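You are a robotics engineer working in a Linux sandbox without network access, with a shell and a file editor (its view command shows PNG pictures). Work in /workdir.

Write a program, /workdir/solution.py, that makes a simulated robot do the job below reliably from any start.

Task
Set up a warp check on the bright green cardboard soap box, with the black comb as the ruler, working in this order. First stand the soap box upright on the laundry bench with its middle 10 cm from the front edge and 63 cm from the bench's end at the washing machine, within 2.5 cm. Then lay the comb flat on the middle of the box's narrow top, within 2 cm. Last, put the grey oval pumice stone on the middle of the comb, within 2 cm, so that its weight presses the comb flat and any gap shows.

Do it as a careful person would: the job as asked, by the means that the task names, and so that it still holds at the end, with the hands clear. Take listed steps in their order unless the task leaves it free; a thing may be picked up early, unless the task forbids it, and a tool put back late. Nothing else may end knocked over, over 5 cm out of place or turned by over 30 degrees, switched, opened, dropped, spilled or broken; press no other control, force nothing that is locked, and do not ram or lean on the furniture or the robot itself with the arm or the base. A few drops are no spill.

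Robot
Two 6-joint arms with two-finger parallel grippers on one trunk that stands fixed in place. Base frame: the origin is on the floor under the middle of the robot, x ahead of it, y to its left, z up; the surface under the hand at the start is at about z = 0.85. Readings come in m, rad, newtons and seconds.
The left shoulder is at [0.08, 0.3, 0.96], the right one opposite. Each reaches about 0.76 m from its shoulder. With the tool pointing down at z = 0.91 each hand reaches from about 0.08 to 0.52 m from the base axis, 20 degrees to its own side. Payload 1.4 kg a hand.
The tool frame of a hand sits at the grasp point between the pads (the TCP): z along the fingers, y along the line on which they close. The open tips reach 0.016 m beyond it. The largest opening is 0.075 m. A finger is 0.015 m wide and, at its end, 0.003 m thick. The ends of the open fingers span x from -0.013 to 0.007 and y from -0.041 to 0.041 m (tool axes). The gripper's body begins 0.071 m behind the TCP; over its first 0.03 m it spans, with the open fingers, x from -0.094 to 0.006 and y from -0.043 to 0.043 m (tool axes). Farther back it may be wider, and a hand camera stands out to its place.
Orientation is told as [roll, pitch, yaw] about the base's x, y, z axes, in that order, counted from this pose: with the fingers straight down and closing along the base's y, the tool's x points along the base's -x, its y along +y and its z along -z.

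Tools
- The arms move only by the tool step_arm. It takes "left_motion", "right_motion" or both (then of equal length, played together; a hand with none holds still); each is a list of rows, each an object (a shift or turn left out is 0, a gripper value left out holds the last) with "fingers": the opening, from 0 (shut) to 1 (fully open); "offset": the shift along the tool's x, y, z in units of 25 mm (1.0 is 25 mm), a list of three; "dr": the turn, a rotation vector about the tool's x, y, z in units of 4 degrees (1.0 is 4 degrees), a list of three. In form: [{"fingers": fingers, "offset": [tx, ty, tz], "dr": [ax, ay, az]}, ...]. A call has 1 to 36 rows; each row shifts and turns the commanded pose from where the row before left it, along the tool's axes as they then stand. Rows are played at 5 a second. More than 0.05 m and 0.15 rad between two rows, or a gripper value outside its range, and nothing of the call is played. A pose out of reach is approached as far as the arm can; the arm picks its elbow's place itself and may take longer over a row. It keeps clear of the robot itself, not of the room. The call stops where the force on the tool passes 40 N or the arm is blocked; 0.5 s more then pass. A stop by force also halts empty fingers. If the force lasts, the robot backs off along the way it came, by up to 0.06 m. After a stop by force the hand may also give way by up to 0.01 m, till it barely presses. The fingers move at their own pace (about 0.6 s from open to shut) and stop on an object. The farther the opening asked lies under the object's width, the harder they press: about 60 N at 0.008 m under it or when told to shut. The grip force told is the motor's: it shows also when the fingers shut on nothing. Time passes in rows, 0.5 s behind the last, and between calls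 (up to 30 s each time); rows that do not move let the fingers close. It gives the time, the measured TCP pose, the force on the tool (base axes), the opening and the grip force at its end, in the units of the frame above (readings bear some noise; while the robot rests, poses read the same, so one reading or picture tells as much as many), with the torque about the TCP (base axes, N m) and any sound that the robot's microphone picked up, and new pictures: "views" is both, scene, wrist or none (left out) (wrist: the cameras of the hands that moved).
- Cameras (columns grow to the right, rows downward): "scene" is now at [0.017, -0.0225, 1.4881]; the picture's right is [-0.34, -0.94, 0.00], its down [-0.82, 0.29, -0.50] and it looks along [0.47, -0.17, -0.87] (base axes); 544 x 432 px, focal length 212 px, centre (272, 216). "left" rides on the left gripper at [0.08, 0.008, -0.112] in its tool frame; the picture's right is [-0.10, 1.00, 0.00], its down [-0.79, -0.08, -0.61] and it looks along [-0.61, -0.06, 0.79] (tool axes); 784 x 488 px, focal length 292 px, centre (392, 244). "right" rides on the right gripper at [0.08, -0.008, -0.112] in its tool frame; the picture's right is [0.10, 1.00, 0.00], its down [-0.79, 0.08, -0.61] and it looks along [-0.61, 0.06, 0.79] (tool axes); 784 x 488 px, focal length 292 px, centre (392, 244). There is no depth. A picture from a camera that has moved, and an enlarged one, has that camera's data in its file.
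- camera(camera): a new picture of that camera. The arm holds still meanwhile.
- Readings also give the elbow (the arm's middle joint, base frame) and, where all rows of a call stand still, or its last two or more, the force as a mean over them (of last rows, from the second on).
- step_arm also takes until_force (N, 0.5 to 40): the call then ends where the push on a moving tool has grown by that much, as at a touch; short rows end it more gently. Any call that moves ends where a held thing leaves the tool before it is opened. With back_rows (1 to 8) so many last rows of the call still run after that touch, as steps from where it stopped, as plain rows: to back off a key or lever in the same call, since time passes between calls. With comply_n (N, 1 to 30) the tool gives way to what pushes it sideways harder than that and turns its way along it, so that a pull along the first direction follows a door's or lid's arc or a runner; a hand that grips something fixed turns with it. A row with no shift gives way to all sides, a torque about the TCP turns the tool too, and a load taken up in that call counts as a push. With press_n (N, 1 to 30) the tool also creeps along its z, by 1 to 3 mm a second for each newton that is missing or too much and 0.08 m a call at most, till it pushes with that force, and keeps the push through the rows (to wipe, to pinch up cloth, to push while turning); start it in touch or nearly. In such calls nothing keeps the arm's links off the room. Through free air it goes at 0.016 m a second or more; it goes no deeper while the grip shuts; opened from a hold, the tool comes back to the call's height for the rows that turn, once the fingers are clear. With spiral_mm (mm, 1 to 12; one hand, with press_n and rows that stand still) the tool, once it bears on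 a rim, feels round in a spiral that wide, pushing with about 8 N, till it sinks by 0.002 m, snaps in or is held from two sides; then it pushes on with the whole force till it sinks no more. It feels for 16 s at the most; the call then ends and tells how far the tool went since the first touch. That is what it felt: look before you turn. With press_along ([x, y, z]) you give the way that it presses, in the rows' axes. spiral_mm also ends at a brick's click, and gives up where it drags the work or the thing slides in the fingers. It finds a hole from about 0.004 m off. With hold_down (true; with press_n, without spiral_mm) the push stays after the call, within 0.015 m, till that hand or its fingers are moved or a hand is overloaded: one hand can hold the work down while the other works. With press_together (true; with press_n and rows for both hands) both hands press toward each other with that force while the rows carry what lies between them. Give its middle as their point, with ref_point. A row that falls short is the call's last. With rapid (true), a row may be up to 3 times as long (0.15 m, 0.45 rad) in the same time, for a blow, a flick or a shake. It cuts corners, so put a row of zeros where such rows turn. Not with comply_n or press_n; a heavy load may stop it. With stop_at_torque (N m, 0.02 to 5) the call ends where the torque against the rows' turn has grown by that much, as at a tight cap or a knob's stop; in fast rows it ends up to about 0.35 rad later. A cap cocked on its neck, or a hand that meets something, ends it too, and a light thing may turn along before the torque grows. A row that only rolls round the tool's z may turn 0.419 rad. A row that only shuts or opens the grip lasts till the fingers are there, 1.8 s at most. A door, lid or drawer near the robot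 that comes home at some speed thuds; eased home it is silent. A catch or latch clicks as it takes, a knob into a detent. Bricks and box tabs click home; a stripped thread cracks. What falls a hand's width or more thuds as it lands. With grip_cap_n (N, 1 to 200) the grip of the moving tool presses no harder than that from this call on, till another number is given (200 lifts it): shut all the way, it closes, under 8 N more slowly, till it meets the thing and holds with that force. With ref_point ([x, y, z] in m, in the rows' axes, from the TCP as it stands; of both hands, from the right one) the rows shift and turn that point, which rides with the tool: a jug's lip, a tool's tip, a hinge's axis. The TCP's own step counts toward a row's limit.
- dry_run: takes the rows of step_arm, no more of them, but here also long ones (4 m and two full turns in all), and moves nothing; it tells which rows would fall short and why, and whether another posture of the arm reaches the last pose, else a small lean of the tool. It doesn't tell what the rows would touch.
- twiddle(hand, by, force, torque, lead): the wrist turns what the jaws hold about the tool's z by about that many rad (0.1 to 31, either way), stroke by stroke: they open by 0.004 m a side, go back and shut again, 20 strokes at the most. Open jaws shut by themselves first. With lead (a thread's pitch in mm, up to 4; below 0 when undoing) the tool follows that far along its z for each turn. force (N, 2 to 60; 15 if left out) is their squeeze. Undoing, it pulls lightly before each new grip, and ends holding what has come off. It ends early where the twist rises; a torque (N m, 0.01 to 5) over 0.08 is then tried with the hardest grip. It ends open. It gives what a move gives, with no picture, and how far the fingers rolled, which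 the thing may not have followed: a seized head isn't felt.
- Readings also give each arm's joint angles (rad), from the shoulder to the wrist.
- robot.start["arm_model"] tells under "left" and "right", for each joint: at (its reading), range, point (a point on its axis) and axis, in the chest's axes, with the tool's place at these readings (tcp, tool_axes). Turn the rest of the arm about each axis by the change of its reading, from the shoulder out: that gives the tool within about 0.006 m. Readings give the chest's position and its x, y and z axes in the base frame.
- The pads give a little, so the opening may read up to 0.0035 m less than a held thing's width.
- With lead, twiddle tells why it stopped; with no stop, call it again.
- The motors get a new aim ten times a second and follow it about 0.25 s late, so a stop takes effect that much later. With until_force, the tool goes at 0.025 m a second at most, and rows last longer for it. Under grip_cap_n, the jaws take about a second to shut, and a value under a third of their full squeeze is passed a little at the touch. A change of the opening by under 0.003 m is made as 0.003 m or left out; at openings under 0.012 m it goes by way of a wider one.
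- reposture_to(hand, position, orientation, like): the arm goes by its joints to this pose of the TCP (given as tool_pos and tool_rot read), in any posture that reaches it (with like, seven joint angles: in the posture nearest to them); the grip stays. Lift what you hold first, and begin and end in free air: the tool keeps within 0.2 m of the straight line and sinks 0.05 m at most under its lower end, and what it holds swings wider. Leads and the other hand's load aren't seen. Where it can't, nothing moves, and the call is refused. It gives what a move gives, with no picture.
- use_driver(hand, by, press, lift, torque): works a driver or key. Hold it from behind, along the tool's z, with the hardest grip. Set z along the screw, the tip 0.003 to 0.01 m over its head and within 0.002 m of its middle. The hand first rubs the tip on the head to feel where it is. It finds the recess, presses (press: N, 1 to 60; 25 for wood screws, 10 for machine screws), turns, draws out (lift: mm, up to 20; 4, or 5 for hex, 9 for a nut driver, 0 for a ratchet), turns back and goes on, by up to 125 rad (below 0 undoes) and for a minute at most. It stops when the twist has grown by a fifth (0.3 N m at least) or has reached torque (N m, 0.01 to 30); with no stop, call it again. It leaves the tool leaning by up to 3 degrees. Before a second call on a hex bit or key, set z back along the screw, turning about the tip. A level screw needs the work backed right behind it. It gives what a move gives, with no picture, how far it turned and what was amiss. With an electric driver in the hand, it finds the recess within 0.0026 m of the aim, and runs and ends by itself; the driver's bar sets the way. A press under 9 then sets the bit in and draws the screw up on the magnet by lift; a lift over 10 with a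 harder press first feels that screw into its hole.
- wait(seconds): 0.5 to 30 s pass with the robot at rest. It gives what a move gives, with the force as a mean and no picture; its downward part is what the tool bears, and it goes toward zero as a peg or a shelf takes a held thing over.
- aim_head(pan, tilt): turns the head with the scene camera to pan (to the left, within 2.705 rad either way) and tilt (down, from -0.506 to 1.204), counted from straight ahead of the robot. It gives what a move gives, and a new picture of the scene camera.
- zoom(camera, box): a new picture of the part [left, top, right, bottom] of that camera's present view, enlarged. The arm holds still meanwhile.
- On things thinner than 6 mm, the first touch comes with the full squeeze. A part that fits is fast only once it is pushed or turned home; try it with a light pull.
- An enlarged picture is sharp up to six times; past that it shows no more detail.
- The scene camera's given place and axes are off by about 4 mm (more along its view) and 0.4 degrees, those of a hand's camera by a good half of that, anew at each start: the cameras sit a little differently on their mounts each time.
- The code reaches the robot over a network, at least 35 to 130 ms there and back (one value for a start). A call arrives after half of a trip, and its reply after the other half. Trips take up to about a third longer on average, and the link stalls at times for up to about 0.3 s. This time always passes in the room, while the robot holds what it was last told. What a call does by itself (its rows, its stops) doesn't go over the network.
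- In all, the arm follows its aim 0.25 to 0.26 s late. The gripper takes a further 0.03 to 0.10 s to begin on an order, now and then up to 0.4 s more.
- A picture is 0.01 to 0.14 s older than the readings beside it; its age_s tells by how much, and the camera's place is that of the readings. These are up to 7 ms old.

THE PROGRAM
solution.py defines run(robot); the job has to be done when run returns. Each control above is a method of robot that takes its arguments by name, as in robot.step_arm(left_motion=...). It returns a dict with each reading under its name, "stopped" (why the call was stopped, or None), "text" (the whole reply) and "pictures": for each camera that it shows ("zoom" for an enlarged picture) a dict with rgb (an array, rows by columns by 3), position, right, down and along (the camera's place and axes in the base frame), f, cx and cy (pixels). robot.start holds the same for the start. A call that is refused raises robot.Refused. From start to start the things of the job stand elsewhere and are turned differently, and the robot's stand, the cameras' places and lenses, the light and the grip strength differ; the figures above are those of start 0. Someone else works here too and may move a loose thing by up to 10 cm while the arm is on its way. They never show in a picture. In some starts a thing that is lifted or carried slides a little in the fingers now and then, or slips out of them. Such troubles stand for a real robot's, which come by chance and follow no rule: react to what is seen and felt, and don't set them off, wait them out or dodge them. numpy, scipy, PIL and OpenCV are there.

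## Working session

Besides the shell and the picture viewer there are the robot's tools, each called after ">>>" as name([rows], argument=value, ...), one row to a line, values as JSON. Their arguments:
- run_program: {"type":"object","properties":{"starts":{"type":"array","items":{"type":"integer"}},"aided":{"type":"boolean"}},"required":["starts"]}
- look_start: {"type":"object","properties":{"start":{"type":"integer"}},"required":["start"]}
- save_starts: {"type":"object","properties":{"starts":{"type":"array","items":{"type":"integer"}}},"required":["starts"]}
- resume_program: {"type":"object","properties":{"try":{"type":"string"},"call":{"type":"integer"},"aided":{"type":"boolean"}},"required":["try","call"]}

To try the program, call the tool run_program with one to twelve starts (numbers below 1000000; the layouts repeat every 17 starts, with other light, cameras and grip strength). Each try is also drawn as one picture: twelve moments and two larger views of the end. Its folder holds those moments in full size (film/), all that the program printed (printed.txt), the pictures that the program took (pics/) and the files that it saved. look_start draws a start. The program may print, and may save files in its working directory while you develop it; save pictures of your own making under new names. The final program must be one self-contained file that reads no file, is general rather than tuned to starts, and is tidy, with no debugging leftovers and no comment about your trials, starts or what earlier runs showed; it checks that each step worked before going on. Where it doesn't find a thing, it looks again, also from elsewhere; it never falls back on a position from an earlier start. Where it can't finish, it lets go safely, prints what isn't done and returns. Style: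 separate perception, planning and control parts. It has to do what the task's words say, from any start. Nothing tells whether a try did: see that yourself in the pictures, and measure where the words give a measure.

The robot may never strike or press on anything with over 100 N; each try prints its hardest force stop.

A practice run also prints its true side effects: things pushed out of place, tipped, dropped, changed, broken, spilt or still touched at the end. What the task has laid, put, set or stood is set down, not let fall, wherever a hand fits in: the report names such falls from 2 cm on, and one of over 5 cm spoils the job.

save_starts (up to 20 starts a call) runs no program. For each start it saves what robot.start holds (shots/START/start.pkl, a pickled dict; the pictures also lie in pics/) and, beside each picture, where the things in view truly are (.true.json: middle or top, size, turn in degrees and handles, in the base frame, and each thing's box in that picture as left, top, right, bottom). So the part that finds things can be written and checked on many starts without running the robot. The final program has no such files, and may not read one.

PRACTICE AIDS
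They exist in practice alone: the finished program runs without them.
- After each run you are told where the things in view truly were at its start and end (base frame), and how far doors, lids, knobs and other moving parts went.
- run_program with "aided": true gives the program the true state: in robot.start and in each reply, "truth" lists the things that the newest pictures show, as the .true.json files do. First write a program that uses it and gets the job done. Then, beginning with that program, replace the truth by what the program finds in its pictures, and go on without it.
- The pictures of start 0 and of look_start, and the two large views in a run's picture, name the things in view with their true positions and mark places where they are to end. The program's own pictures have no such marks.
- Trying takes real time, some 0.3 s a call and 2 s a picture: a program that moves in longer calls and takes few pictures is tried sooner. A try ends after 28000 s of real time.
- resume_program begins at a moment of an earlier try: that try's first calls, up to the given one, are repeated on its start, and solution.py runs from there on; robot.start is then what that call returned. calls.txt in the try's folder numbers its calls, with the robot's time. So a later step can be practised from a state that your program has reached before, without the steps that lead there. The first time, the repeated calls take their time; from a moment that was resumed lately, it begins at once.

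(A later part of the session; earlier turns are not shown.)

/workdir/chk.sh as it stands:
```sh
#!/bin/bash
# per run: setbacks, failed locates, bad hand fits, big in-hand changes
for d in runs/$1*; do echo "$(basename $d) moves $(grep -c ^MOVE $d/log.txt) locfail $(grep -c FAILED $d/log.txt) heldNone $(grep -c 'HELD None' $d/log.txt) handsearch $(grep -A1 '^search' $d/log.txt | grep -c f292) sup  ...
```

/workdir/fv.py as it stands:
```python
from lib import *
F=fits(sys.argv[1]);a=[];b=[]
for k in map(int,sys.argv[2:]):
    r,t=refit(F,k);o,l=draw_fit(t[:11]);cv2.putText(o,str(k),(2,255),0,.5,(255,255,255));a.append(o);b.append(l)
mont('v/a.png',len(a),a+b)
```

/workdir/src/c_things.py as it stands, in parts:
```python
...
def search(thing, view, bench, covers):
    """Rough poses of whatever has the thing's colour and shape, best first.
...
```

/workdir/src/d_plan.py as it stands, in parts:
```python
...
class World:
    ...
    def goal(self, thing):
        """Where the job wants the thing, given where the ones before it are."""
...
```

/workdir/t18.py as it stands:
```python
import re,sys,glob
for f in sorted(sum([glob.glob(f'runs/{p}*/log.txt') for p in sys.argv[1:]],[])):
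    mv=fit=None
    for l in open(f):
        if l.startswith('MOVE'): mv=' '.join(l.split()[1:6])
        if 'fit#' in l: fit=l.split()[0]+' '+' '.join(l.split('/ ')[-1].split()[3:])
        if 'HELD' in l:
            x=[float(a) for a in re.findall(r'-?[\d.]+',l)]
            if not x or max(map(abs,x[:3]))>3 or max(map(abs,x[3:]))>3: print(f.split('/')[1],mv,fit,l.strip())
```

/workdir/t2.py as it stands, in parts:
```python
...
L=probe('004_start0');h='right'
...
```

>>> run_program(starts=[10,1,2,7,11,14,15,6], aided=true)

```text
start 10: the program ran to its end; ended at 407 s after 199 calls; force stops 0; side effects: none; picture: runs/017_start10/film.png
truly, at the start (base frame, m): soap box middle [0.456, 0.04, 0.879], turned 0.0 degrees; laundry bench top [0.67, 0.045, 0.85], turned -90.0 degrees; comb middle [0.391, -0.288, 0.852], turned 0.0 degrees; pumice stone middle [0.38, 0.131, 0.864], turned 0.0 degrees; finger ring middle [0.6, 0.19, 0.854], turned -90.0 degrees; bangle middle [0.63, 0.27, 0.854], turned -90.0 degrees; dosing cup middle [0.64, -0.31, 0.899], turned -90.0 degrees; cleaning cloth middle [0.437, -0.542, 0.851], its own corners [[0.321, -0.433, 0.851], [0.327, -0.651, 0.851], [0.547, -0.646, 0.851], [0.541, -0.428, 0.851]], 100% lying open; olive soap bar middle [0.62, -0.19, 0.865], turned -96.0 degrees; reading glasses middle [0.625, 0.42, 0.858], turned -86.0 degrees; rechargeable battery middle [0.625, 0.094, 0.857], turned -90.0 degrees; capsule bowl middle [0.66, -0.47, 0.876], turned -90.0 degrees; stain brush middle [0.615, -0.08, 0.867], turned -82.0 degrees; detergent capsule middle [0.686, -0.455, 0.864], turned -50.0 degrees; top mending drawer middle [0.521, 0.09, 0.656], slid to 0.0 (shut 0.0, open 0.43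); ultrasonic start button middle [0.736, 0.386, 0.883], slid to -0.0 (shut 0.0, open 0.003)
truly, at the end (base frame, m): soap box middle [0.401, -0.095, 0.879], turned 0.0 degrees; laundry bench top [0.67, 0.045, 0.85], turned -90.0 degrees; comb middle [0.399, -0.096, 0.91], turned 0.0 degrees; pumice stone middle [0.402, -0.095, 0.926], turned 0.0 degrees; cleaning cloth middle [0.437, -0.542, 0.851], its own corners [[0.321, -0.433, 0.851], [0.327, -0.651, 0.851], [0.547, -0.646, 0.851], [0.541, -0.428, 0.851]], 100% lying open
truly, parts that move: top mending drawer slides from 0 (shut) to 430 (open) mm: 0 at the start, 0 to 0 on the way, 0 at the end; ultrasonic start button slides from 0 (shut) to 3 (open) mm: -0 at the start, -0 to -0 on the way, -0 at the end; right arm of the reading glasses turns from 0 (shut) to 92 (open) degrees: -0 at the start, -0 to -0 on the way, -0 at the end; left arm of the reading glasses turns from 0 (shut) to 92 (open) degrees: -0 at the start, -0 to -0 on the way, -0 at the end; ultrasonic bath lid turns from 0 (shut) to 105 (open) degrees: -0 at the start, -0 to -0 on the way, -0 at the end; right charger spring contact slides from 0 (shut) to 4 (open) mm: -0 at the start, -0 to -0 on the way, -0 at the end; dosing scale tare button slides from 0 (shut) to 2 (open) mm: -0 at the start, -0 to -0 on the way, -0 at the end; left detergent cupboard door turns from 0 (shut) to 105 (open) degrees: 0 at the start, 0 to 0 on the way, 0 at the end
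Looking again: TEST DROP ('pumice', 0.055).
The warp check is set up.

start 1: the program ran to its end; ended at 483 s after 250 calls; force stops 0; side effects: none; picture: runs/017_start1/film.png
truly, at the start (base frame, m): soap box middle [0.487, -0.072, 0.879], turned 0.0 degrees; laundry bench top [0.72, -0.055, 0.85], turned -90.0 degrees; comb middle [0.443, -0.388, 0.852], turned 0.0 degrees; pumice stone middle [0.542, 0.054, 0.864], turned 0.0 degrees; olive soap bar middle [0.67, -0.29, 0.865], turned -96.0 degrees; reading glasses middle [0.675, 0.32, 0.858], turned -86.0 degrees; right arm of the reading glasses middle [0.681, 0.321, 0.865], turned to -0.0 degrees (shut 0.0, open 92.0); left arm of the reading glasses middle [0.681, 0.32, 0.859], turned to -0.0 degrees (shut 0.0, open 92.0); stain brush middle [0.665, -0.18, 0.867], turned -82.0 degrees; bangle middle [0.68, 0.17, 0.854], turned -90.0 degrees; dosing cup middle [0.69, -0.41, 0.899], turned -90.0 degrees; finger ring middle [0.65, 0.09, 0.854], turned -90.0 degrees; top peg drawer middle [0.571, 0.47, 0.656], slid to 0.0 (shut 0.0, open 0.43); rechargeable battery middle [0.66, -0.086, 0.857], turned -90.0 degrees; cleaning cloth middle [0.487, -0.642, 0.851], its own corners [[0.371, -0.533, 0.851], [0.377, -0.751, 0.851], [0.597, -0.746, 0.851], [0.591, -0.528, 0.851]], 100% lying open; ultrasonic start button middle [0.786, 0.286, 0.883], slid to -0.0 (shut 0.0, open 0.003)
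truly, at the end (base frame, m): soap box middle [0.448, -0.195, 0.879], turned 0.0 degrees; laundry bench top [0.72, -0.055, 0.85], turned -90.0 degrees; comb middle [0.446, -0.195, 0.91], turned 0.0 degrees; pumice stone middle [0.448, -0.194, 0.926], turned 3.0 degrees; cleaning cloth middle [0.487, -0.642, 0.851], its own corners [[0.371, -0.533, 0.851], [0.377, -0.751, 0.851], [0.597, -0.746, 0.851], [0.591, -0.528, 0.851]], 100% lying open
truly, parts that move: right arm of the reading glasses turns from 0 (shut) to 92 (open) degrees: -0 at the start, -0 to -0 on the way, -0 at the end; left arm of the reading glasses turns from 0 (shut) to 92 (open) degrees: -0 at the start, -0 to -0 on the way, -0 at the end; top peg drawer slides from 0 (shut) to 430 (open) mm: 0 at the start, 0 to 0 on the way, 0 at the end; ultrasonic start button slides from 0 (shut) to 3 (open) mm: -0 at the start, -0 to -0 on the way, -0 at the end; hand washer crank turns from 0 (shut) to 360 (open) degrees: 0 at the start, 0 to 0 on the way, 0 at the end; top mending drawer slides from 0 (shut) to 430 (open) mm: 0 at the start, 0 to 0 on the way, 0 at the end; left charger spring contact slides from 0 (shut) to 4 (open) mm: -0 at the start, -0 to -0 on the way, -0 at the end; right charger spring contact slides from 0 (shut) to 4 (open) mm: -0 at the start, -0 to -0 on the way, -0 at the end
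Looking again: the right arm stopped: stopped in row 9 (right hand): the held thing left the tool; the commanded pose is now the measured one.
Looking again: TEST DROP ('pumice', -0.055).
Looking again: the right arm stopped: stopped in row 7 (right hand): the held thing left the tool; the commanded pose is now the measured one.
The warp check is set up.

start 2: the program ran to its end; ended at 437 s after 215 calls; force stops 0; side effects: none; picture: runs/017_start2/film.png
truly, at the start (base frame, m): soap box middle [0.489, -0.04, 0.879], turned 0.0 degrees; laundry bench top [0.67, -0.005, 0.85], turned -90.0 degrees; comb middle [0.457, -0.327, 0.852], turned 0.0 degrees; pumice stone middle [0.409, 0.253, 0.864], turned 0.0 degrees; olive soap bar middle [0.62, -0.24, 0.865], turned -96.0 degrees; dosing cup middle [0.64, -0.36, 0.899], turned -90.0 degrees; stain brush middle [0.615, -0.13, 0.867], turned -82.0 degrees; cleaning cloth middle [0.437, -0.592, 0.851], its own corners [[0.321, -0.483, 0.851], [0.327, -0.701, 0.851], [0.547, -0.696, 0.851], [0.541, -0.478, 0.851]], 100% lying open; reading glasses middle [0.625, 0.37, 0.858], turned -86.0 degrees; right arm of the reading glasses middle [0.631, 0.371, 0.865], turned to -0.0 degrees (shut 0.0, open 92.0); left arm of the reading glasses middle [0.631, 0.37, 0.859], turned to -0.0 degrees (shut 0.0, open 92.0); bangle middle [0.63, 0.22, 0.854], turned -90.0 degrees; finger ring middle [0.6, 0.14, 0.854], turned -90.0 degrees; capsule bowl middle [0.66, -0.52, 0.876], turned -90.0 degrees; rechargeable battery middle [0.61, -0.036, 0.857], turned -90.0 degrees; top peg drawer middle [0.521, 0.52, 0.656], slid to 0.0 (shut 0.0, open 0.43)
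truly, at the end (base frame, m): soap box middle [0.398, -0.146, 0.879], turned 0.0 degrees; laundry bench top [0.67, -0.005, 0.85], turned -90.0 degrees; comb middle [0.397, -0.144, 0.91], turned 0.0 degrees; pumice stone middle [0.4, -0.146, 0.926], turned 0.0 degrees; cleaning cloth middle [0.437, -0.592, 0.851], its own corners [[0.321, -0.483, 0.851], [0.327, -0.701, 0.851], [0.547, -0.696, 0.851], [0.541, -0.478, 0.851]], 100% lying open
truly, parts that move: right arm of the reading glasses turns from 0 (shut) to 92 (open) degrees: -0 at the start, -0 to -0 on the way, -0 at the end; left arm of the reading glasses turns from 0 (shut) to 92 (open) degrees: -0 at the start, -0 to -0 on the way, -0 at the end; top peg drawer slides from 0 (shut) to 430 (open) mm: 0 at the start, 0 to 0 on the way, 0 at the end; ultrasonic start button slides from 0 (shut) to 3 (open) mm: -0 at the start, -0 to -0 on the way, -0 at the end; hand washer crank turns from 0 (shut) to 360 (open) degrees: 0 at the start, 0 to 0 on the way, 0 at the end; top mending drawer slides from 0 (shut) to 430 (open) mm: 0 at the start, 0 to 0 on the way, 0 at the end; right charger spring contact slides from 0 (shut) to 4 (open) mm: -0 at the start, -0 to -0 on the way, -0 at the end; dosing scale tare button slides from 0 (shut) to 2 (open) mm: -0 at the start, -0 to -0 on the way, -0 at the end
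Looking again: TEST DROP ('pumice', 0.047).
The warp check is set up.

start 7: the program ran to its end; ended at 724 s after 339 calls; force stops 0; side effects: pumice tipped; picture: runs/017_start7/film.png
truly, at the start (base frame, m): soap box middle [0.407, 0.035, 0.879], turned 0.0 degrees; laundry bench top [0.67, 0.045, 0.85], turned -90.0 degrees; comb middle [0.467, -0.254, 0.852], turned 0.0 degrees; pumice stone middle [0.498, 0.352, 0.864], turned 0.0 degrees; finger ring middle [0.6, 0.19, 0.854], turned -90.0 degrees; bangle middle [0.63, 0.27, 0.854], turned -90.0 degrees; dosing cup middle [0.64, -0.31, 0.899], turned -90.0 degrees; cleaning cloth middle [0.437, -0.542, 0.851], its own corners [[0.321, -0.433, 0.851], [0.327, -0.651, 0.851], [0.547, -0.646, 0.851], [0.541, -0.428, 0.851]], 100% lying open; olive soap bar middle [0.62, -0.19, 0.865], turned -96.0 degrees; reading glasses middle [0.625, 0.42, 0.858], turned -86.0 degrees; rechargeable battery middle [0.625, 0.094, 0.857], turned -90.0 degrees; stain brush middle [0.615, -0.08, 0.867], turned -82.0 degrees; capsule bowl middle [0.66, -0.47, 0.876], turned -90.0 degrees; top mending drawer middle [0.521, 0.09, 0.656], slid to 0.0 (shut 0.0, open 0.43); rechargeable battery middle [0.61, 0.014, 0.857], turned -90.0 degrees; top peg drawer middle [0.521, 0.57, 0.656], slid to 0.0 (shut 0.0, open 0.43)
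truly, at the end (base frame, m): soap box middle [0.397, -0.096, 0.879], turned 0.0 degrees; laundry bench top [0.67, 0.045, 0.85], turned -90.0 degrees; comb middle [0.394, -0.096, 0.91], turned 0.0 degrees; pumice stone middle [0.391, -0.096, 0.926], turned -1.0 degrees; cleaning cloth middle [0.437, -0.542, 0.851], its own corners [[0.321, -0.433, 0.851], [0.327, -0.651, 0.851], [0.547, -0.646, 0.851], [0.541, -0.428, 0.851]], 100% lying open
truly, parts that move: top mending drawer slides from 0 (shut) to 430 (open) mm: 0 at the start, 0 to 0 on the way, 0 at the end; top peg drawer slides from 0 (shut) to 430 (open) mm: 0 at the start, 0 to 0 on the way, 0 at the end; ultrasonic start button slides from 0 (shut) to 3 (open) mm: -0 at the start, -0 to -0 on the way, -0 at the end; ultrasonic bath lid turns from 0 (shut) to 105 (open) degrees: -0 at the start, -0 to -0 on the way, -0 at the end; hand washer crank turns from 0 (shut) to 360 (open) degrees: 0 at the start, 0 to 0 on the way, 0 at the end; left charger spring contact slides from 0 (shut) to 4 (open) mm: -0 at the start, -0 to -0 on the way, -0 at the end; right charger spring contact slides from 0 (shut) to 4 (open) mm: -0 at the start, -0 to -0 on the way, -0 at the end; dosing scale tare button slides from 0 (shut) to 2 (open) mm: -0 at the start, -0 to -0 on the way, -0 at the end
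Looking again: the soap box is no longer where it was.
Looking again: TEST DROP ('pumice', -0.06).
Looking again: the pumice stone is no longer where it was.
Looking again: the pumice stone is no longer where it was.
Looking again: the pumice stone is no longer where it was.
Looking again: the pumice stone is no longer where it was.
Looking again: the pumice stone is no longer where it was.
Looking again: the pumice stone wasn't found.
The warp check is set up.

start 11: the program ran to its end; ended at 437 s after 222 calls; force stops 0; side effects: none; picture: runs/017_start11/film.png
truly, at the start (base frame, m): soap box middle [0.544, -0.039, 0.879], turned 0.0 degrees; laundry bench top [0.72, -0.005, 0.85], turned -90.0 degrees; comb middle [0.452, -0.35, 0.852], turned 0.0 degrees; pumice stone middle [0.585, 0.287, 0.864], turned 0.0 degrees; olive soap bar middle [0.67, -0.24, 0.865], turned -96.0 degrees; reading glasses middle [0.675, 0.37, 0.858], turned -86.0 degrees; bangle middle [0.68, 0.22, 0.854], turned -90.0 degrees; dosing cup middle [0.69, -0.36, 0.899], turned -90.0 degrees; finger ring middle [0.65, 0.14, 0.854], turned -90.0 degrees; cleaning cloth middle [0.487, -0.592, 0.851], its own corners [[0.371, -0.483, 0.851], [0.377, -0.701, 0.851], [0.597, -0.696, 0.851], [0.591, -0.478, 0.851]], 100% lying open; stain brush middle [0.665, -0.13, 0.867], turned -82.0 degrees; top peg drawer middle [0.571, 0.52, 0.656], slid to 0.0 (shut 0.0, open 0.43); rechargeable battery middle [0.66, -0.036, 0.857], turned -90.0 degrees; rechargeable battery middle [0.675, 0.044, 0.857], turned -90.0 degrees; capsule bowl middle [0.71, -0.52, 0.876], turned -90.0 degrees; top mending drawer middle [0.571, 0.04, 0.656], slid to 0.0 (shut 0.0, open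 0.43)
truly, at the end (base frame, m): soap box middle [0.45, -0.148, 0.879], turned 0.0 degrees; laundry bench top [0.72, -0.005, 0.85], turned -90.0 degrees; comb middle [0.447, -0.148, 0.91], turned 0.0 degrees; pumice stone middle [0.449, -0.147, 0.926], turned -1.0 degrees; cleaning cloth middle [0.487, -0.592, 0.851], its own corners [[0.371, -0.483, 0.851], [0.377, -0.701, 0.851], [0.597, -0.696, 0.851], [0.591, -0.478, 0.851]], 100% lying open
truly, parts that move: top peg drawer slides from 0 (shut) to 430 (open) mm: 0 at the start, 0 to 0 on the way, 0 at the end; top mending drawer slides from 0 (shut) to 430 (open) mm: 0 at the start, 0 to 0 on the way, 0 at the end; right arm of the reading glasses turns from 0 (shut) to 92 (open) degrees: -0 at the start, -0 to -0 on the way, -0 at the end; left arm of the reading glasses turns from 0 (shut) to 92 (open) degrees: -0 at the start, -0 to -0 on the way, -0 at the end; ultrasonic start button slides from 0 (shut) to 3 (open) mm: -0 at the start, -0 to -0 on the way, -0 at the end; hand washer crank turns from 0 (shut) to 360 (open) degrees: 0 at the start, 0 to 0 on the way, 0 at the end; right charger spring contact slides from 0 (shut) to 4 (open) mm: -0 at the start, -0 to -0 on the way, -0 at the end; left charger spring contact slides from 0 (shut) to 4 (open) mm: -0 at the start, -0 to -0 on the way, -0 at the end
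Looking again: the soap box is no longer where it was.
Looking again: TEST DROP ('pumice', 0.05).
The warp check is set up.

start 14: the program ran to its end; ended at 292 s after 151 calls; force stops 0; side effects: none; picture: runs/017_start14/film.png
truly, at the start (base frame, m): soap box middle [0.493, -0.076, 0.879], turned 0.0 degrees; laundry bench top [0.72, -0.055, 0.85], turned -90.0 degrees; comb middle [0.502, -0.423, 0.852], turned 0.0 degrees; pumice stone middle [0.446, 0.304, 0.864], turned 0.0 degrees; olive soap bar middle [0.67, -0.29, 0.865], turned -96.0 degrees; reading glasses middle [0.675, 0.32, 0.858], turned -86.0 degrees; right arm of the reading glasses middle [0.681, 0.321, 0.865], turned to -0.0 degrees (shut 0.0, open 92.0); left arm of the reading glasses middle [0.681, 0.32, 0.859], turned to -0.0 degrees (shut 0.0, open 92.0); stain brush middle [0.665, -0.18, 0.867], turned -82.0 degrees; bangle middle [0.68, 0.17, 0.854], turned -90.0 degrees; dosing cup middle [0.69, -0.41, 0.899], turned -90.0 degrees; finger ring middle [0.65, 0.09, 0.854], turned -90.0 degrees; top peg drawer middle [0.571, 0.47, 0.656], slid to 0.0 (shut 0.0, open 0.43); rechargeable battery middle [0.66, -0.086, 0.857], turned -90.0 degrees; cleaning cloth middle [0.487, -0.642, 0.851], its own corners [[0.371, -0.533, 0.851], [0.377, -0.751, 0.851], [0.597, -0.746, 0.851], [0.591, -0.528, 0.851]], 100% lying open; ultrasonic start button middle [0.786, 0.286, 0.883], slid to -0.0 (shut 0.0, open 0.003)
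truly, at the end (base frame, m): soap box middle [0.449, -0.197, 0.879], turned 0.0 degrees; laundry bench top [0.72, -0.055, 0.85], turned -90.0 degrees; comb middle [0.446, -0.197, 0.91], turned 1.0 degrees; pumice stone middle [0.449, -0.196, 0.926], turned 0.0 degrees
truly, parts that move: right arm of the reading glasses turns from 0 (shut) to 92 (open) degrees: -0 at the start, -0 to -0 on the way, -0 at the end; left arm of the reading glasses turns from 0 (shut) to 92 (open) degrees: -0 at the start, -0 to -0 on the way, -0 at the end; top peg drawer slides from 0 (shut) to 430 (open) mm: 0 at the start, 0 to 0 on the way, 0 at the end; ultrasonic start button slides from 0 (shut) to 3 (open) mm: -0 at the start, -0 to -0 on the way, -0 at the end; hand washer crank turns from 0 (shut) to 360 (open) degrees: 0 at the start, 0 to 0 on the way, 0 at the end; top mending drawer slides from 0 (shut) to 430 (open) mm: 0 at the start, 0 to 0 on the way, 0 at the end; left charger spring contact slides from 0 (shut) to 4 (open) mm: -0 at the start, -0 to -0 on the way, -0 at the end; dosing scale tare button slides from 0 (shut) to 2 (open) mm: -0 at the start, -0 to -0 on the way, -0 at the end
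Looking again: TEST DROP ('comb', 0.045).
Looking again: the pumice stone is no longer where it was.
Looking again: the left arm stopped: stopped in row 7 (left hand): the held thing left the tool; the commanded pose is now the measured one.
The warp check is set up.

start 15: the program ran to its end; ended at 271 s after 146 calls; force stops 0; side effects: ledge comb was dropped, not set down; picture: runs/017_start15/film.png
truly, at the start (base frame, m): soap box middle [0.491, 0.058, 0.879], turned 0.0 degrees; laundry bench top [0.72, 0.045, 0.85], turned -90.0 degrees; comb middle [0.501, -0.178, 0.852], turned 0.0 degrees; pumice stone middle [0.438, 0.38, 0.864], turned 0.0 degrees; cleaning cloth middle [0.487, -0.542, 0.851], its own corners [[0.371, -0.433, 0.851], [0.377, -0.651, 0.851], [0.597, -0.646, 0.851], [0.591, -0.428, 0.851]], 100% lying open; finger ring middle [0.65, 0.19, 0.854], turned -90.0 degrees; bangle middle [0.68, 0.27, 0.854], turned -90.0 degrees; dosing cup middle [0.69, -0.31, 0.899], turned -90.0 degrees; olive soap bar middle [0.67, -0.19, 0.865], turned -96.0 degrees; stain brush middle [0.665, -0.08, 0.867], turned -82.0 degrees; rechargeable battery middle [0.675, 0.094, 0.857], turned -90.0 degrees; capsule bowl middle [0.71, -0.47, 0.876], turned -90.0 degrees; top mending drawer middle [0.571, 0.09, 0.656], slid to 0.0 (shut 0.0, open 0.43); rechargeable battery middle [0.66, 0.014, 0.857], turned -90.0 degrees; top peg drawer middle [0.571, 0.57, 0.656], slid to 0.0 (shut 0.0, open 0.43); left detergent cupboard door middle [0.39, -0.293, 0.456], turned to 0.0 degrees (shut 0.0, open 105.0)
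truly, at the end (base frame, m): soap box middle [0.447, -0.099, 0.879], turned 0.0 degrees; laundry bench top [0.72, 0.045, 0.85], turned -90.0 degrees; comb middle [0.446, -0.099, 0.91], turned 0.0 degrees; pumice stone middle [0.448, -0.101, 0.926], turned 3.0 degrees; cleaning cloth middle [0.487, -0.542, 0.851], its own corners [[0.371, -0.433, 0.851], [0.377, -0.651, 0.851], [0.597, -0.646, 0.851], [0.591, -0.428, 0.851]], 100% lying open
truly, parts that move: top mending drawer slides from 0 (shut) to 430 (open) mm: 0 at the start, 0 to 0 on the way, 0 at the end; top peg drawer slides from 0 (shut) to 430 (open) mm: 0 at the start, 0 to 0 on the way, 0 at the end; left detergent cupboard door turns from 0 (shut) to 105 (open) degrees: 0 at the start, 0 to 0 on the way, 0 at the end; right charger spring contact slides from 0 (shut) to 4 (open) mm: -0 at the start, -0 to -0 on the way, -0 at the end; right arm of the reading glasses turns from 0 (shut) to 92 (open) degrees: -0 at the start, -0 to -0 on the way, -0 at the end; left arm of the reading glasses turns from 0 (shut) to 92 (open) degrees: -0 at the start, -0 to -0 on the way, -0 at the end; dosing scale tare button slides from 0 (shut) to 2 (open) mm: -0 at the start, -0 to -0 on the way, -0 at the end; left charger spring contact slides from 0 (shut) to 4 (open) mm: -0 at the start, -0 to -0 on the way, -0 at the end
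Looking again: TEST DROP ('comb', 0.02).
Looking again: the right arm stopped: stopped in row 5 (right hand): the held thing left the tool; the commanded pose is now the measured one.
Looking again: the comb is no longer where it was.
The warp check is set up.

start 6: the program ran to its end; ended at 487 s after 234 calls; force stops 0; side effects: none; picture: runs/017_start6/film.png
truly, at the start (base frame, m): soap box middle [0.507, -0.049, 0.879], turned 0.0 degrees; laundry bench top [0.72, -0.005, 0.85], turned -90.0 degrees; comb middle [0.5, -0.407, 0.852], turned 0.0 degrees; pumice stone middle [0.42, 0.214, 0.864], turned 0.0 degrees; olive soap bar middle [0.67, -0.24, 0.865], turned -96.0 degrees; reading glasses middle [0.675, 0.37, 0.858], turned -86.0 degrees; bangle middle [0.68, 0.22, 0.854], turned -90.0 degrees; finger ring middle [0.65, 0.14, 0.854], turned -90.0 degrees; dosing cup middle [0.69, -0.36, 0.899], turned -90.0 degrees; cleaning cloth middle [0.487, -0.592, 0.851], its own corners [[0.371, -0.483, 0.851], [0.377, -0.701, 0.851], [0.597, -0.696, 0.851], [0.591, -0.478, 0.851]], 100% lying open; stain brush middle [0.665, -0.13, 0.867], turned -82.0 degrees; top peg drawer middle [0.571, 0.52, 0.656], slid to 0.0 (shut 0.0, open 0.43); rechargeable battery middle [0.66, -0.036, 0.857], turned -90.0 degrees; rechargeable battery middle [0.675, 0.044, 0.857], turned -90.0 degrees; capsule bowl middle [0.71, -0.52, 0.876], turned -90.0 degrees; top mending drawer middle [0.571, 0.04, 0.656], slid to 0.0 (shut 0.0, open 0.43)
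truly, at the end (base frame, m): soap box middle [0.448, -0.146, 0.879], turned 0.0 degrees; laundry bench top [0.72, -0.005, 0.85], turned -90.0 degrees; comb middle [0.446, -0.146, 0.91], turned 0.0 degrees; pumice stone middle [0.448, -0.146, 0.926], turned 0.0 degrees; cleaning cloth middle [0.487, -0.592, 0.851], its own corners [[0.371, -0.483, 0.851], [0.377, -0.701, 0.851], [0.597, -0.696, 0.851], [0.591, -0.478, 0.851]], 100% lying open
truly, parts that move: top peg drawer slides from 0 (shut) to 430 (open) mm: 0 at the start, 0 to 0 on the way, 0 at the end; top mending drawer slides from 0 (shut) to 430 (open) mm: 0 at the start, 0 to 0 on the way, 0 at the end; ultrasonic start button slides from 0 (shut) to 3 (open) mm: -0 at the start, -0 to -0 on the way, -0 at the end; hand washer crank turns from 0 (shut) to 360 (open) degrees: 0 at the start, 0 to 0 on the way, 0 at the end; right charger spring contact slides from 0 (shut) to 4 (open) mm: -0 at the start, -0 to -0 on the way, -0 at the end; left charger spring contact slides from 0 (shut) to 4 (open) mm: -0 at the start, -0 to -0 on the way, -0 at the end; dosing scale tare button slides from 0 (shut) to 2 (open) mm: -0 at the start, -0 to -0 on the way, -0 at the end; left detergent cupboard door turns from 0 (shut) to 105 (open) degrees: 0 at the start, 0 to 0 on the way, 0 at the end
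Looking again: TEST DROP ('pumice', 0.04).
The warp check is set up.
```

```bash
cd /workdir; ./chk.sh 017 | grep moves; grep -nE "^MOVE|WORLD|^search|BAD|PRINT|RELEASE|GRASP" runs/017_start7/log.txt | cut -c1-165 | sed -n '/TEST DROP/,$p' | head -120
```

```text
017_start1 moves 12 locfail 0 heldNone 0 handsearch 0 sup 0.92 0.98 1.0  rel 0.1 1.2 1.6 1.4 0.2 0.5 -0.1 1.9 0.4 
017_start10 moves 9 locfail 0 heldNone 0 handsearch 0 sup 0.92 0.93 1.0  rel 0.6 -0.2 4.9 -0.6 0.4 1.4 0.1 1.1 
017_start11 moves 11 locfail 0 heldNone 0 handsearch 0 sup 0.91 0.92 1.0  rel 2.2 1.6 0.3 1.8 -0.6 -0.2 3.2 -0.6 1.0 
017_start14 moves 7 locfail 0 heldNone 0 handsearch 1 sup 0.97 1.0  rel -0.3 -0.4 0.2 1.5 
017_start15 moves 7 locfail 0 heldNone 0 handsearch 0 sup 0.94 1.0  rel -0.3 0.6 0.6 2.6 
017_start2 moves 10 locfail 0 heldNone 0 handsearch 0 sup 0.94 0.94 1.0  rel -0.5 0.7 0.6 -0.1 0.4 0.4 -0.7 1.4 2.9 
017_start6 moves 11 locfail 0 heldNone 0 handsearch 0 sup 0.96 0.95 1.0  rel 0.5 1.4 0.5 1.2 1.4 -0.2 1.2 1.4 0.1 1.2 
017_start7 moves 18 locfail 0 heldNone 0 handsearch 10 sup 0.96 0.95 0.97 1.0  rel 1.3 0.8 0.9 -0.0 0.3 0.9 2.0 0.7 -0.6 0.2 0.6 
163:PRINT Looking again: TEST DROP ('pumice', -0.06).
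165:   fit#47 pumice stone f1176 -16.5 -2.5 0.0 / 0.0 0.0 -0.6 8/120 0.07 L0.02 BAD
166:search pumice stone [0.36, 0.36, 0.36, 0.87, 0.78]
167:   fit#48 pumice stone f1238 4.8 5.1 0.0 / 0.0 0.0 -4.8 68/120 0.72 L0.37 BAD
168:   fit#49 pumice stone f1111 1.5 -4.9 0.0 / 0.0 0.0 4.9 88/120 0.64 L0.71 BAD
169:   fit#50 pumice stone f1176 0.0 0.0 0.0 / 0.0 0.0 0.0 0/120 0.00 L0.01 BAD
170:   fit#51 pumice stone f1176 0.0 0.0 0.0 / 0.0 0.0 0.0 0/120 0.00 L0.01 BAD
174:search pumice stone []
175:   fit#52 pumice stone f292 -21.0 6.2 0.0 / 0.0 0.0 -17.8 34/78 0.00 L0.32 BAD
179:search pumice stone [0.64]
180:   fit#53 pumice stone f292 0.0 0.0 0.0 / 0.0 0.0 0.0 0/0 0.00 L1.00 BAD
181:   fit#54 pumice stone f292 8.3 -8.6 0.0 / 0.0 0.0 3.8 54/97 0.51 L0.49 BAD
185:search pumice stone [0.77, 0.52]
186:   fit#55 pumice stone f292 0.0 0.0 0.0 / 0.0 0.0 0.0 0/0 0.00 L1.00 BAD
188:   fit#57 pumice stone f292 -11.7 -14.0 0.0 / 0.0 0.0 -8.3 72/120 0.47 L0.49 BAD
189:   fit#58 comb f1166 10.0 7.4 0.0 / 0.0 0.0 -1.3 11/120 0.01 L0.04 BAD
190:search comb [0.78, 0.71]
192:   fit#60 comb f1129 8.9 0.2 0.0 / 0.0 0.0 0.1 55/120 0.82 L0.46 BAD
194:WORLD pumi [0.4404, -0.1511, 0.864] y17.1 miss inf; comb [0.4067, -0.0442, 0.852] y-6.0 miss inf; soap [0.3993, -0.0949, 0.879] y-0.1 miss 0.5; 10
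195:MOVE right soap box tilt 22 to [0.4222, 0.0455, 0.879] y-0.2 merit -1.9
212: GRASP off 0.5 -0.4 -1.4 / 0.3 0.1 0.3 fit -0.1 -0.3 0.1 / 0.0 -0.0 0.0
236: RELEASE off -1.0 0.1 0.9 / -0.2 -0.2 -0.0
240:   fit#76 pumice stone f1271 -14.6 -14.4 0.0 / 0.0 0.0 -8.8 65/120 0.68 L0.50 BAD
241:search pumice stone [0.86, 0.77]
243:   fit#78 pumice stone f1111 0.0 -5.3 0.0 / 0.0 0.0 -2.2 80/120 0.60 L0.57 BAD
246:WORLD pumi [0.4312, -0.1781, 0.864] y3.7 miss inf; comb [0.4067, -0.0441, 0.852] y-6.0 miss inf; soap [0.4206, 0.0462, 0.879] y0.6 miss 142.2; 10
247:MOVE left comb tilt 22 to [0.413, 0.1256, 0.852] y-0.2 merit -0.8
266: GRASP off 1.5 -0.6 0.2 / -0.2 -0.0 0.1 fit 0.0 0.4 -0.0 / -0.2 -0.0 -0.4
294: RELEASE off -0.6 1.8 -0.0 / 0.1 0.3 -0.1
301:WORLD pumi [0.4312, -0.1784, 0.864] y3.9 miss inf; comb [0.4122, 0.1267, 0.852] y-0.6 miss inf; soap [0.4208, 0.0462, 0.879] y0.6 miss 142.3; 10
302:MOVE right soap box tilt 22 to [0.3992, -0.0944, 0.879] y-0.2 merit -0.2
319: GRASP off 1.4 0.4 -1.3 / -0.0 0.6 0.0 fit -0.1 -0.3 0.0 / -0.0 -0.0 -0.0
347: RELEASE off 0.3 -0.2 0.3 / 0.2 -0.2 -0.1
354:WORLD pumi [0.4315, -0.1785, 0.864] y4.2 miss inf; comb [0.4123, 0.1269, 0.852] y-0.6 miss inf; soap [0.3991, -0.0949, 0.879] y0.0 miss 0.5; 11
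355:MOVE right comb tilt 36 to [0.3991, -0.0949, 0.91] y0.0 merit -0.7
371: GRASP off 2.3 -1.1 0.7 / 0.1 -0.5 -0.1 fit 0.0 0.2 -0.0 / -0.1 0.0 -0.1
397: RELEASE off 0.8 -0.5 0.9 / 0.1 0.3 -0.2
404:WORLD pumi [0.4316, -0.1785, 0.864] y3.5 miss inf; comb [0.3989, -0.0956, 0.91] y-0.3 miss 1.4; soap [0.3994, -0.0943, 0.879] y-0.8 miss 0.3; 11
405:MOVE right pumice stone tilt 22 to [0.3989, -0.0949, 0.926] y-0.3 merit -2.8
408:   fit#126 pumice stone f292 -0.8 6.3 0.0 / 0.0 0.0 2.4 49/120 0.63 L0.41 BAD
411:PRINT Looking again: the pumice stone is no longer where it was.
416:WORLD pumi [0.4301, -0.1784, 0.864] y8.6 miss inf; comb [0.3989, -0.0956, 0.91] y-0.4 miss 1.4; soap [0.3994, -0.0943, 0.879] y-0.9 miss 0.2; 11
417:MOVE right pumice stone tilt 29 to [0.3989, -0.0949, 0.926] y-0.4 merit -2.5
420:   fit#130 pumice stone f292 -4.7 8.9 0.0 / 0.0 0.0 1.4 53/120 0.61 L0.36 BAD
423:PRINT Looking again: the pumice stone is no longer where it was.
425:   fit#131 pumice stone f1238 0.3 -0.2 0.0 / 0.0 0.0 0.2 86/120 0.69 L0.61 BAD
426:search pumice stone [0.88, 0.8]
428:   fit#133 pumice stone f1111 1.8 -4.2 0.0 / 0.0 0.0 5.5 87/120 0.65 L0.68 BAD
431:WORLD pumi [0.4314, -0.1783, 0.864] y3.3 miss inf; comb [0.3989, -0.0956, 0.91] y-0.4 miss 1.4; soap [0.3993, -0.0942, 0.879] y-0.9 miss 0.2; 11
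432:MOVE right pumice stone tilt 15 to [0.3989, -0.0949, 0.926] y-0.4 merit -2.9
435:   fit#136 pumice stone f292 -7.2 5.3 0.0 / 0.0 0.0 -0.6 65/120 0.60 L0.52 BAD
438:PRINT Looking again: the pumice stone is no longer where it was.
443:WORLD pumi [0.4311, -0.1785, 0.864] y4.7 miss inf; comb [0.3989, -0.0956, 0.91] y-0.4 miss 1.5; soap [0.3993, -0.0942, 0.879] y-0.9 miss 0.2; 11
444:MOVE right pumice stone tilt 22 to [0.3989, -0.0949, 0.926] y-0.4 merit -2.5
447:   fit#140 pumice stone f292 -6.7 6.5 0.0 / 0.0 0.0 0.5 57/120 0.59 L0.44 BAD
450:PRINT Looking again: the pumice stone is no longer where it was.
455:WORLD pumi [0.4316, -0.1787, 0.864] y4.1 miss inf; comb [0.3989, -0.0956, 0.91] y-0.3 miss 1.5; soap [0.3993, -0.0942, 0.879] y-0.8 miss 0.2; 11
456:MOVE right pumice stone tilt 15 to [0.3989, -0.0949, 0.926] y-0.3 merit -3.0
459:   fit#144 pumice stone f292 -7.5 5.9 0.0 / 0.0 0.0 -0.1 71/120 0.60 L0.53 BAD
462:PRINT Looking again: the pumice stone is no longer where it was.
464:   fit#145 pumice stone f1238 -1.3 0.2 0.0 / 0.0 0.0 2.7 86/120 0.70 L0.56 BAD
465:search pumice stone [0.87, 0.79]
466:   fit#146 pumice stone f1238 1.6 -6.3 0.0 / 0.0 0.0 -6.3 89/120 0.72 L0.66 BAD
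467:   fit#147 pumice stone f1111 1.3 -4.8 0.0 / 0.0 0.0 5.4 85/120 0.65 L0.63 BAD
471:search pumice stone [0.73, 0.45]
472:   fit#148 pumice stone f292 -7.7 2.1 0.0 / 0.0 0.0 4.4 46/105 0.49 L0.37 BAD
473:   fit#149 pumice stone f292 5.9 11.3 0.0 / 0.0 0.0 -14.8 56/92 0.60 L0.53 BAD
474:   fit#150 pumice stone f292 -0.0 13.4 0.0 / 0.0 0.0 -12.7 72/98 0.41 L0.67 BAD
478:search pumice stone [0.53]
479:   fit#151 pumice stone f292 -7.6 5.1 0.0 / 0.0 0.0 -0.5 52/96 0.51 L0.48 BAD
480:   fit#152 pumice stone f292 15.8 -8.3 0.0 / 0.0 0.0 3.7 53/96 0.52 L0.50 BAD
484:search pumice stone [0.77, 0.52]
485:   fit#153 pumice stone f292 8.6 26.0 0.0 / 0.0 0.0 17.1 60/113 0.63 L0.43 BAD
486:   fit#154 pumice stone f292 0.2 -3.0 0.0 / 0.0 0.0 10.1 68/110 0.63 L0.54 BAD
487:   fit#155 pumice stone f292 -11.3 -13.7 0.0 / 0.0 0.0 -8.6 69/120 0.48 L0.48 BAD
491:search pumice stone []
492:   fit#156 pumice stone f292 -7.8 -9.7 0.0 / 0.0 0.0 1.6 4/4 0.14 L1.00 BAD
496:search pumice stone []
497:   fit#157 pumice stone f292 0.0 0.0 0.0 / 0.0 0.0 0.0 0/0 0.00 L1.00 BAD
500:WORLD comb [0.3989, -0.0956, 0.91] y-0.4 miss 1.4; soap [0.3993, -0.0942, 0.879] y-1.0 miss 0.2; 11
501:PRINT Looking again: the pumice stone wasn't found.
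502:search pumice stone [0.86, 0.78]
503:   fit#160 pumice stone f1238 6.2 -7.3 0.0 / 0.0 0.0 7.9 88/120 0.69 L0.65 BAD
504:   fit#161 pumice stone f1111 2.3 -4.9 0.0 / 0.0 0.0 5.6 86/120 0.65 L0.68 BAD
508:search pumice stone [0.67, 0.36]
509:   fit#162 pumice stone f292 1.0 13.0 0.0 / 0.0 0.0 15.4 53/100 0.48 L0.44 BAD
510:   fit#163 pumice stone f292 14.2 13.8 0.0 / 0.0 0.0 3.6 56/94 0.39 L0.52 BAD
514:search pumice stone [0.7, 0.45]
516:   fit#165 pumice stone f292 -14.6 -18.6 0.0 / 0.0 0.0 -15.3 70/120 0.47 L0.51 BAD
519:WORLD pumi [0.4401, -0.1511, 0.864] y16.1 miss inf; comb [0.3989, -0.0956, 0.91] y-0.4 miss 1.4; soap [0.3994, -0.0943, 0.879] y-0.9 miss 0.2; 10
520:MOVE right comb tilt 22 to [0.4125, 0.0056, 0.852] y-0.2 merit -2.9
536: GRASP off -0.6 -0.5 -1.4 / 0.1 0.2 0.2 fit -0.0 -0.7 0.0 / -0.0 0.0 -0.1
566: RELEASE off -1.1 1.4 2.0 / -0.1 -0.1 0.4
573:WORLD pumi [0.4273, -0.166, 0.864] y4.4 miss inf; comb [0.4112, 0.0071, 0.852] y1.2 miss inf; soap [0.3991, -0.0949, 0.879] y-0.0 miss 0.5; 10
574:MOVE right soap box tilt 22 to [0.4211, -0.2745, 0.879] y-0.2 merit -1.9
591: GRASP off -0.8 -0.6 -1.3 / 0.2 0.3 0.1 fit 0.0 -0.2 -0.0 / 0.1 -0.0 0.2
615: RELEASE off 0.2 -0.7 0.7 / 0.0 -0.1 -0.1
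619:   fit#195 pumice stone f1238 -7.4 -13.2 0.0 / 0.0 0.0 1.5 21/120 0.14 L0.15 BAD
620:search pumice stone [0.89, 0.9]
622:   fit#197 soap box f1069 0.0 0.0 0.0 / 0.0 0.0 0.0 0/50 0.00 L0.03 BAD
626:WORLD pumi [0.4212, -0.2196, 0.864] y-13.1 miss inf; comb [0.4112, 0.0071, 0.852] y1.2 miss inf; soap [0.421, -0.2747, 0.879] y-0.3 miss 181.6; 10
627:MOVE right soap box tilt 22 to [0.3992, -0.0944, 0.879] y-0.2 merit -2.6
644: GRASP off 1.4 0.0 0.2 / -0.1 0.1 0.1 fit 0.0 0.2 -0.0 / -0.0 -0.0 -0.1
668: RELEASE off -1.3 0.3 -0.6 / -0.1 0.2 -0.0
675:WORLD pumi [0.4215, -0.2196, 0.864] y-13.9 miss inf; comb [0.4112, 0.0069, 0.852] y1.2 miss inf; soap [0.3967, -0.0945, 0.879] y-0.3 miss 2.5; 10
676:MOVE right comb tilt 22 to [0.3967, -0.0945, 0.91] y-0.3 merit 0.0
692: GRASP off 1.7 -0.6 0.2 / -0.0 -0.4 0.0 fit -0.0 -0.4 0.0 / -0.0 -0.0 -0.0
721: RELEASE off -1.2 -0.4 0.2 / -0.1 -0.7 -0.1
728:WORLD pumi [0.4215, -0.2196, 0.864] y-14.0 miss inf; comb [0.3951, -0.0944, 0.91] y-0.3 miss 4.3; soap [0.3993, -0.0943, 0.879] y-0.6 miss 0.2; 10
729:MOVE right pumice stone tilt 29 to [0.3951, -0.0944, 0.926] y-0.3 merit -0.4
744: GRASP off -0.6 -0.9 -1.9 / 0.2 0.0 -0.2 fit -0.5 1.2 0.3 / 0.4 -0.0 0.6
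768: RELEASE off -0.0 0.6 0.6 / -0.0 0.3 -0.2
775:WORLD pumi [0.3932, -0.0949, 0.926] y-1.4 miss 1.9; comb [0.3951, -0.0946, 0.91] y-0.3 miss 6.1; soap [0.4006, -0.0971, 0.879] y-4.2 miss 3.1; 10
776:PRINT The warp check is set up.
```

```bash
cd /workdir && grep -nE "^MOVE|WORLD|^search|BAD|PRINT|RELEASE|GRASP|HELD" runs/017_start15/log.txt | cut -c1-165 | sed -n '/TEST DROP/,$p' | head -50
```

```text
96:PRINT Looking again: TEST DROP ('comb', 0.02).
99:   fit#27 comb f1355 0.0 0.0 0.0 / 0.0 0.0 0.0 0/120 0.02 L0.01 BAD
100:search comb [0.79, 0.65]
102:   fit#29 comb f1188 8.8 1.7 0.0 / 0.0 0.0 -0.1 59/120 0.74 L0.49 BAD
104:WORLD pumi [0.4386, 0.3787, 0.864] y0.0 miss inf; comb [0.4482, -0.1452, 0.852] y6.2 miss inf; soap [0.4474, -0.1013, 0.879] y0.3 miss 2.8; 8
105:MOVE right comb tilt 36 to [0.4474, -0.1013, 0.91] y0.3 merit -3.0
121: GRASP off 3.7 0.2 0.5 / 0.2 -0.5 0.0 fit -0.6 -1.4 0.4 / 0.7 -0.0 1.0
123: HELD 0.5 0.1 0.8 / -0.2 0.6 0.1
127:PRINT Looking again: the right arm stopped: stopped in row 5 (right hand): the held thing left the tool; the commanded pose is now the measured one.
132:WORLD pumi [0.4386, 0.3787, 0.864] y-0.1 miss inf; comb [0.4412, -0.148, 0.852] y6.1 miss inf; soap [0.4474, -0.1012, 0.879] y0.3 miss 2.7; 8
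133:MOVE right comb tilt 29 to [0.4474, -0.1012, 0.91] y0.3 merit -2.6
139:   fit#40 comb f292 0.0 0.0 0.0 / 0.0 0.0 0.0 0/120 0.00 L0.01 BAD
142:PRINT Looking again: the comb is no longer where it was.
145:   fit#42 comb f1299 0.0 0.0 0.0 / 0.0 0.0 0.0 0/120 0.00 L0.01 BAD
146:search comb [0.79, 0.66]
148:   fit#44 comb f1134 9.2 -0.5 0.0 / 0.0 0.0 0.5 55/120 0.78 L0.46 BAD
150:WORLD pumi [0.4386, 0.3787, 0.864] y0.1 miss inf; comb [0.4622, -0.2424, 0.852] y6.3 miss inf; soap [0.4474, -0.1008, 0.879] y0.0 miss 2.5; 8
151:MOVE right comb tilt 22 to [0.4474, -0.1008, 0.91] y0.0 merit 0.0
170: GRASP off 2.0 0.9 0.2 / 0.3 -0.4 0.0 fit 0.0 -0.4 -0.0 / 0.2 -0.0 0.5
172: HELD -0.0 0.1 1.5 / -0.1 0.0 -0.2
176: HELD -0.1 -0.0 0.5 / -0.0 0.2 0.0
182: HELD 0.1 -0.0 0.3 / 0.0 -0.1 -0.0
186: HELD 0.1 0.0 -0.4 / -0.0 0.1 0.0
190: HELD -0.3 0.0 -0.8 / 0.0 -0.4 -0.0
191: RELEASE off -0.6 -0.1 0.6 / -0.1 -0.3 -0.1
198:WORLD pumi [0.4386, 0.3787, 0.864] y-0.1 miss inf; comb [0.4468, -0.1003, 0.91] y0.1 miss 2.5; soap [0.4472, -0.1027, 0.879] y2.6 miss 4.1; 8
199:MOVE left pumice stone tilt 22 to [0.422, 0.041, 0.864] y-0.0 merit 0.0
215: GRASP off 0.7 -0.9 -1.1 / 0.0 -0.1 -0.0 fit -0.1 0.3 0.1 / 0.0 -0.0 0.0
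217: HELD 0.0 -0.0 0.0 / -0.0 0.2 0.1
221: HELD 0.4 0.0 -0.4 / -0.0 0.4 0.0
226: HELD -0.0 -0.0 -0.1 / -0.0 0.2 0.0
230: HELD -0.2 -0.0 0.1 / -0.0 0.0 0.0
234: HELD 0.4 0.0 0.4 / 0.0 -0.2 -0.0
238: HELD -0.1 -0.0 -0.4 / -0.0 0.2 0.0
239: RELEASE off -0.3 -0.1 0.6 / -0.1 -0.1 -0.0
246:WORLD pumi [0.4222, 0.0405, 0.864] y0.6 miss inf; comb [0.4466, -0.1003, 0.91] y0.1 miss 2.8; soap [0.4473, -0.103, 0.879] y3.0 miss 4.3; 8
247:MOVE right pumice stone tilt 22 to [0.4466, -0.1016, 0.926] y0.1 merit 0.0
263: GRASP off -0.9 -1.3 -1.9 / -0.1 0.2 -0.0 fit -0.1 0.5 0.1 / 0.1 0.0 0.2
265: HELD -0.1 0.0 0.4 / 0.0 0.2 0.1
269: HELD 0.1 -0.0 -0.1 / -0.0 -0.0 0.0
274: HELD 0.6 -0.0 -0.6 / 0.0 0.1 -0.0
278: HELD 0.2 -0.0 -0.3 / 0.0 0.2 -0.0
282: HELD 0.5 -0.0 -0.2 / -0.0 -0.0 0.0
286: HELD 0.3 -0.0 -0.1 / 0.0 0.1 -0.0
290: HELD 0.2 -0.0 -0.1 / 0.0 0.1 -0.0
291: RELEASE off -0.3 -0.4 2.6 / 0.3 -0.2 0.1
298:WORLD pumi [0.4491, -0.1024, 0.926] y1.6 miss 2.3; comb [0.4473, -0.1008, 0.91] y0.2 miss 2.3; soap [0.4478, -0.103, 0.879] y-0.4 miss 4.2; 8
299:PRINT The warp check is set up.
```

```bash
cd /workdir && python3 fv.py 017_start7 2 131 146 126 144 56; grep -B12 "left the tool" runs/0*/log.txt | grep -E "GRASP" | wc -l; python3 - <<'E'
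import glob,re,collections
c=collections.Counter();n=0
for f in sorted(glob.glob('/workdir/runs/0*/log.txt')):
    n+=1;last=None
    for l in open(f):
        if l.startswith('MOVE'): last=l.split()[2]+(' ->stack' if '0.926]' in l or '0.91]' in l else '')
        if l.startswith('PRINT') and ('left the tool' in l or 'slipped out' in l): c[last,re.search(r'row (\d+)',l) and re.search(r'row (\d+)',l)[1]]+=1
print(n,sorted(c.items(),key=str))
E
```

```text
19Traceback (most recent call last):
  File "<stdin>", line 6, in <module>
IndexError: list index out of range
```

View /workdir/v/a.png

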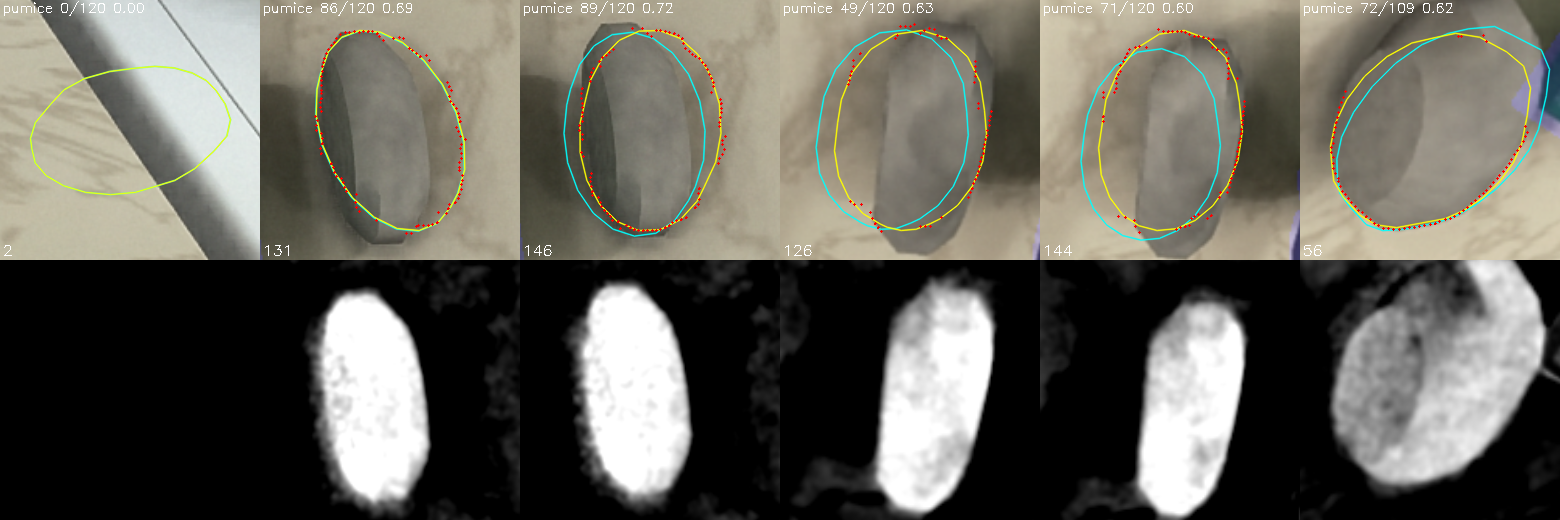

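```bash
cd /workdir && python3 - <<'E'
import glob,re,collections,numpy as np
n=0;rows=[]
for f in sorted(glob.glob('/workdir/runs/0*/log.txt')):
    if int(f.split('/')[3][:3])<9: continue
    n+=1;last=None;L=open(f).read().split('\n')
    for i,l in enumerate(L):
        if l.startswith('MOVE') and ' to [' in l: last=l;goal=np.array(eval(re.search(r'\[.*?\]',l)[0]))
        if l.startswith('PRINT') and ('left the tool' in l or 'slipped out' in l):
            key=last.split()[2][:4]
            w=next(x for x in L[i:] if x.startswith('WORLD'));w0=next(x for x in L[i::-1] if x.startswith('WORLD'))
            g=lambda w:np.array(eval(re.search(key+r' (\[.*?\])',w)[1]))
            print(f.split('/')[3],key,'stack' if goal[2]>.9 else 'bench',re.search(r'row (\d+)',l) and re.search(r'row (\d+)',l)[1],'from start',round(np.linalg.norm((g(w)-g(w0))[:2])*1000),'to goal',round(np.linalg.norm((g(w)-goal)[:2])*1000),'z',g(w)[2])
print(n)
E
```

```text
009_start14 pumi stack 7 from start 55 to goal 126 z 0.864
010_start21 pumi bench 12 from start 140 to goal 102 z 0.864
011_start28 pumi stack 6 from start 22 to goal 121 z 0.864
011_start37 pumi stack 8 from start 45 to goal 99 z 0.864
011_start38 pumi bench 10 from start 111 to goal 133 z 0.864
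012_start43 pumi bench 7 from start 56 to goal 184 z 0.864
012_start43 pumi stack 7 from start 29 to goal 112 z 0.864
012_start43 pumi stack 7 from start 115 to goal 9 z 0.926
012_start48 comb stack 15 from start 162 to goal 71 z 0.852
014_start1 pumi stack 8 from start 58 to goal 123 z 0.864
016_start0 pumi bench 7 from start 127 to goal 1 z 0.864
016_start3 pumi stack 6 from start 22 to goal 120 z 0.864
016_start3 pumi stack 8 from start 8 to goal 127 z 0.864
016_start61 pumi bench 8 from start 30 to goal 220 z 0.864
016_start61 pumi bench 5 from start 6 to goal 215 z 0.864
017_start1 pumi stack 9 from start 83 to goal 98 z 0.864
017_start1 pumi stack 7 from start 35 to goal 66 z 0.864
017_start14 pumi bench 7 from start 69 to goal 170 z 0.864
017_start15 comb stack 5 from start 8 to goal 47 z 0.852
70
```

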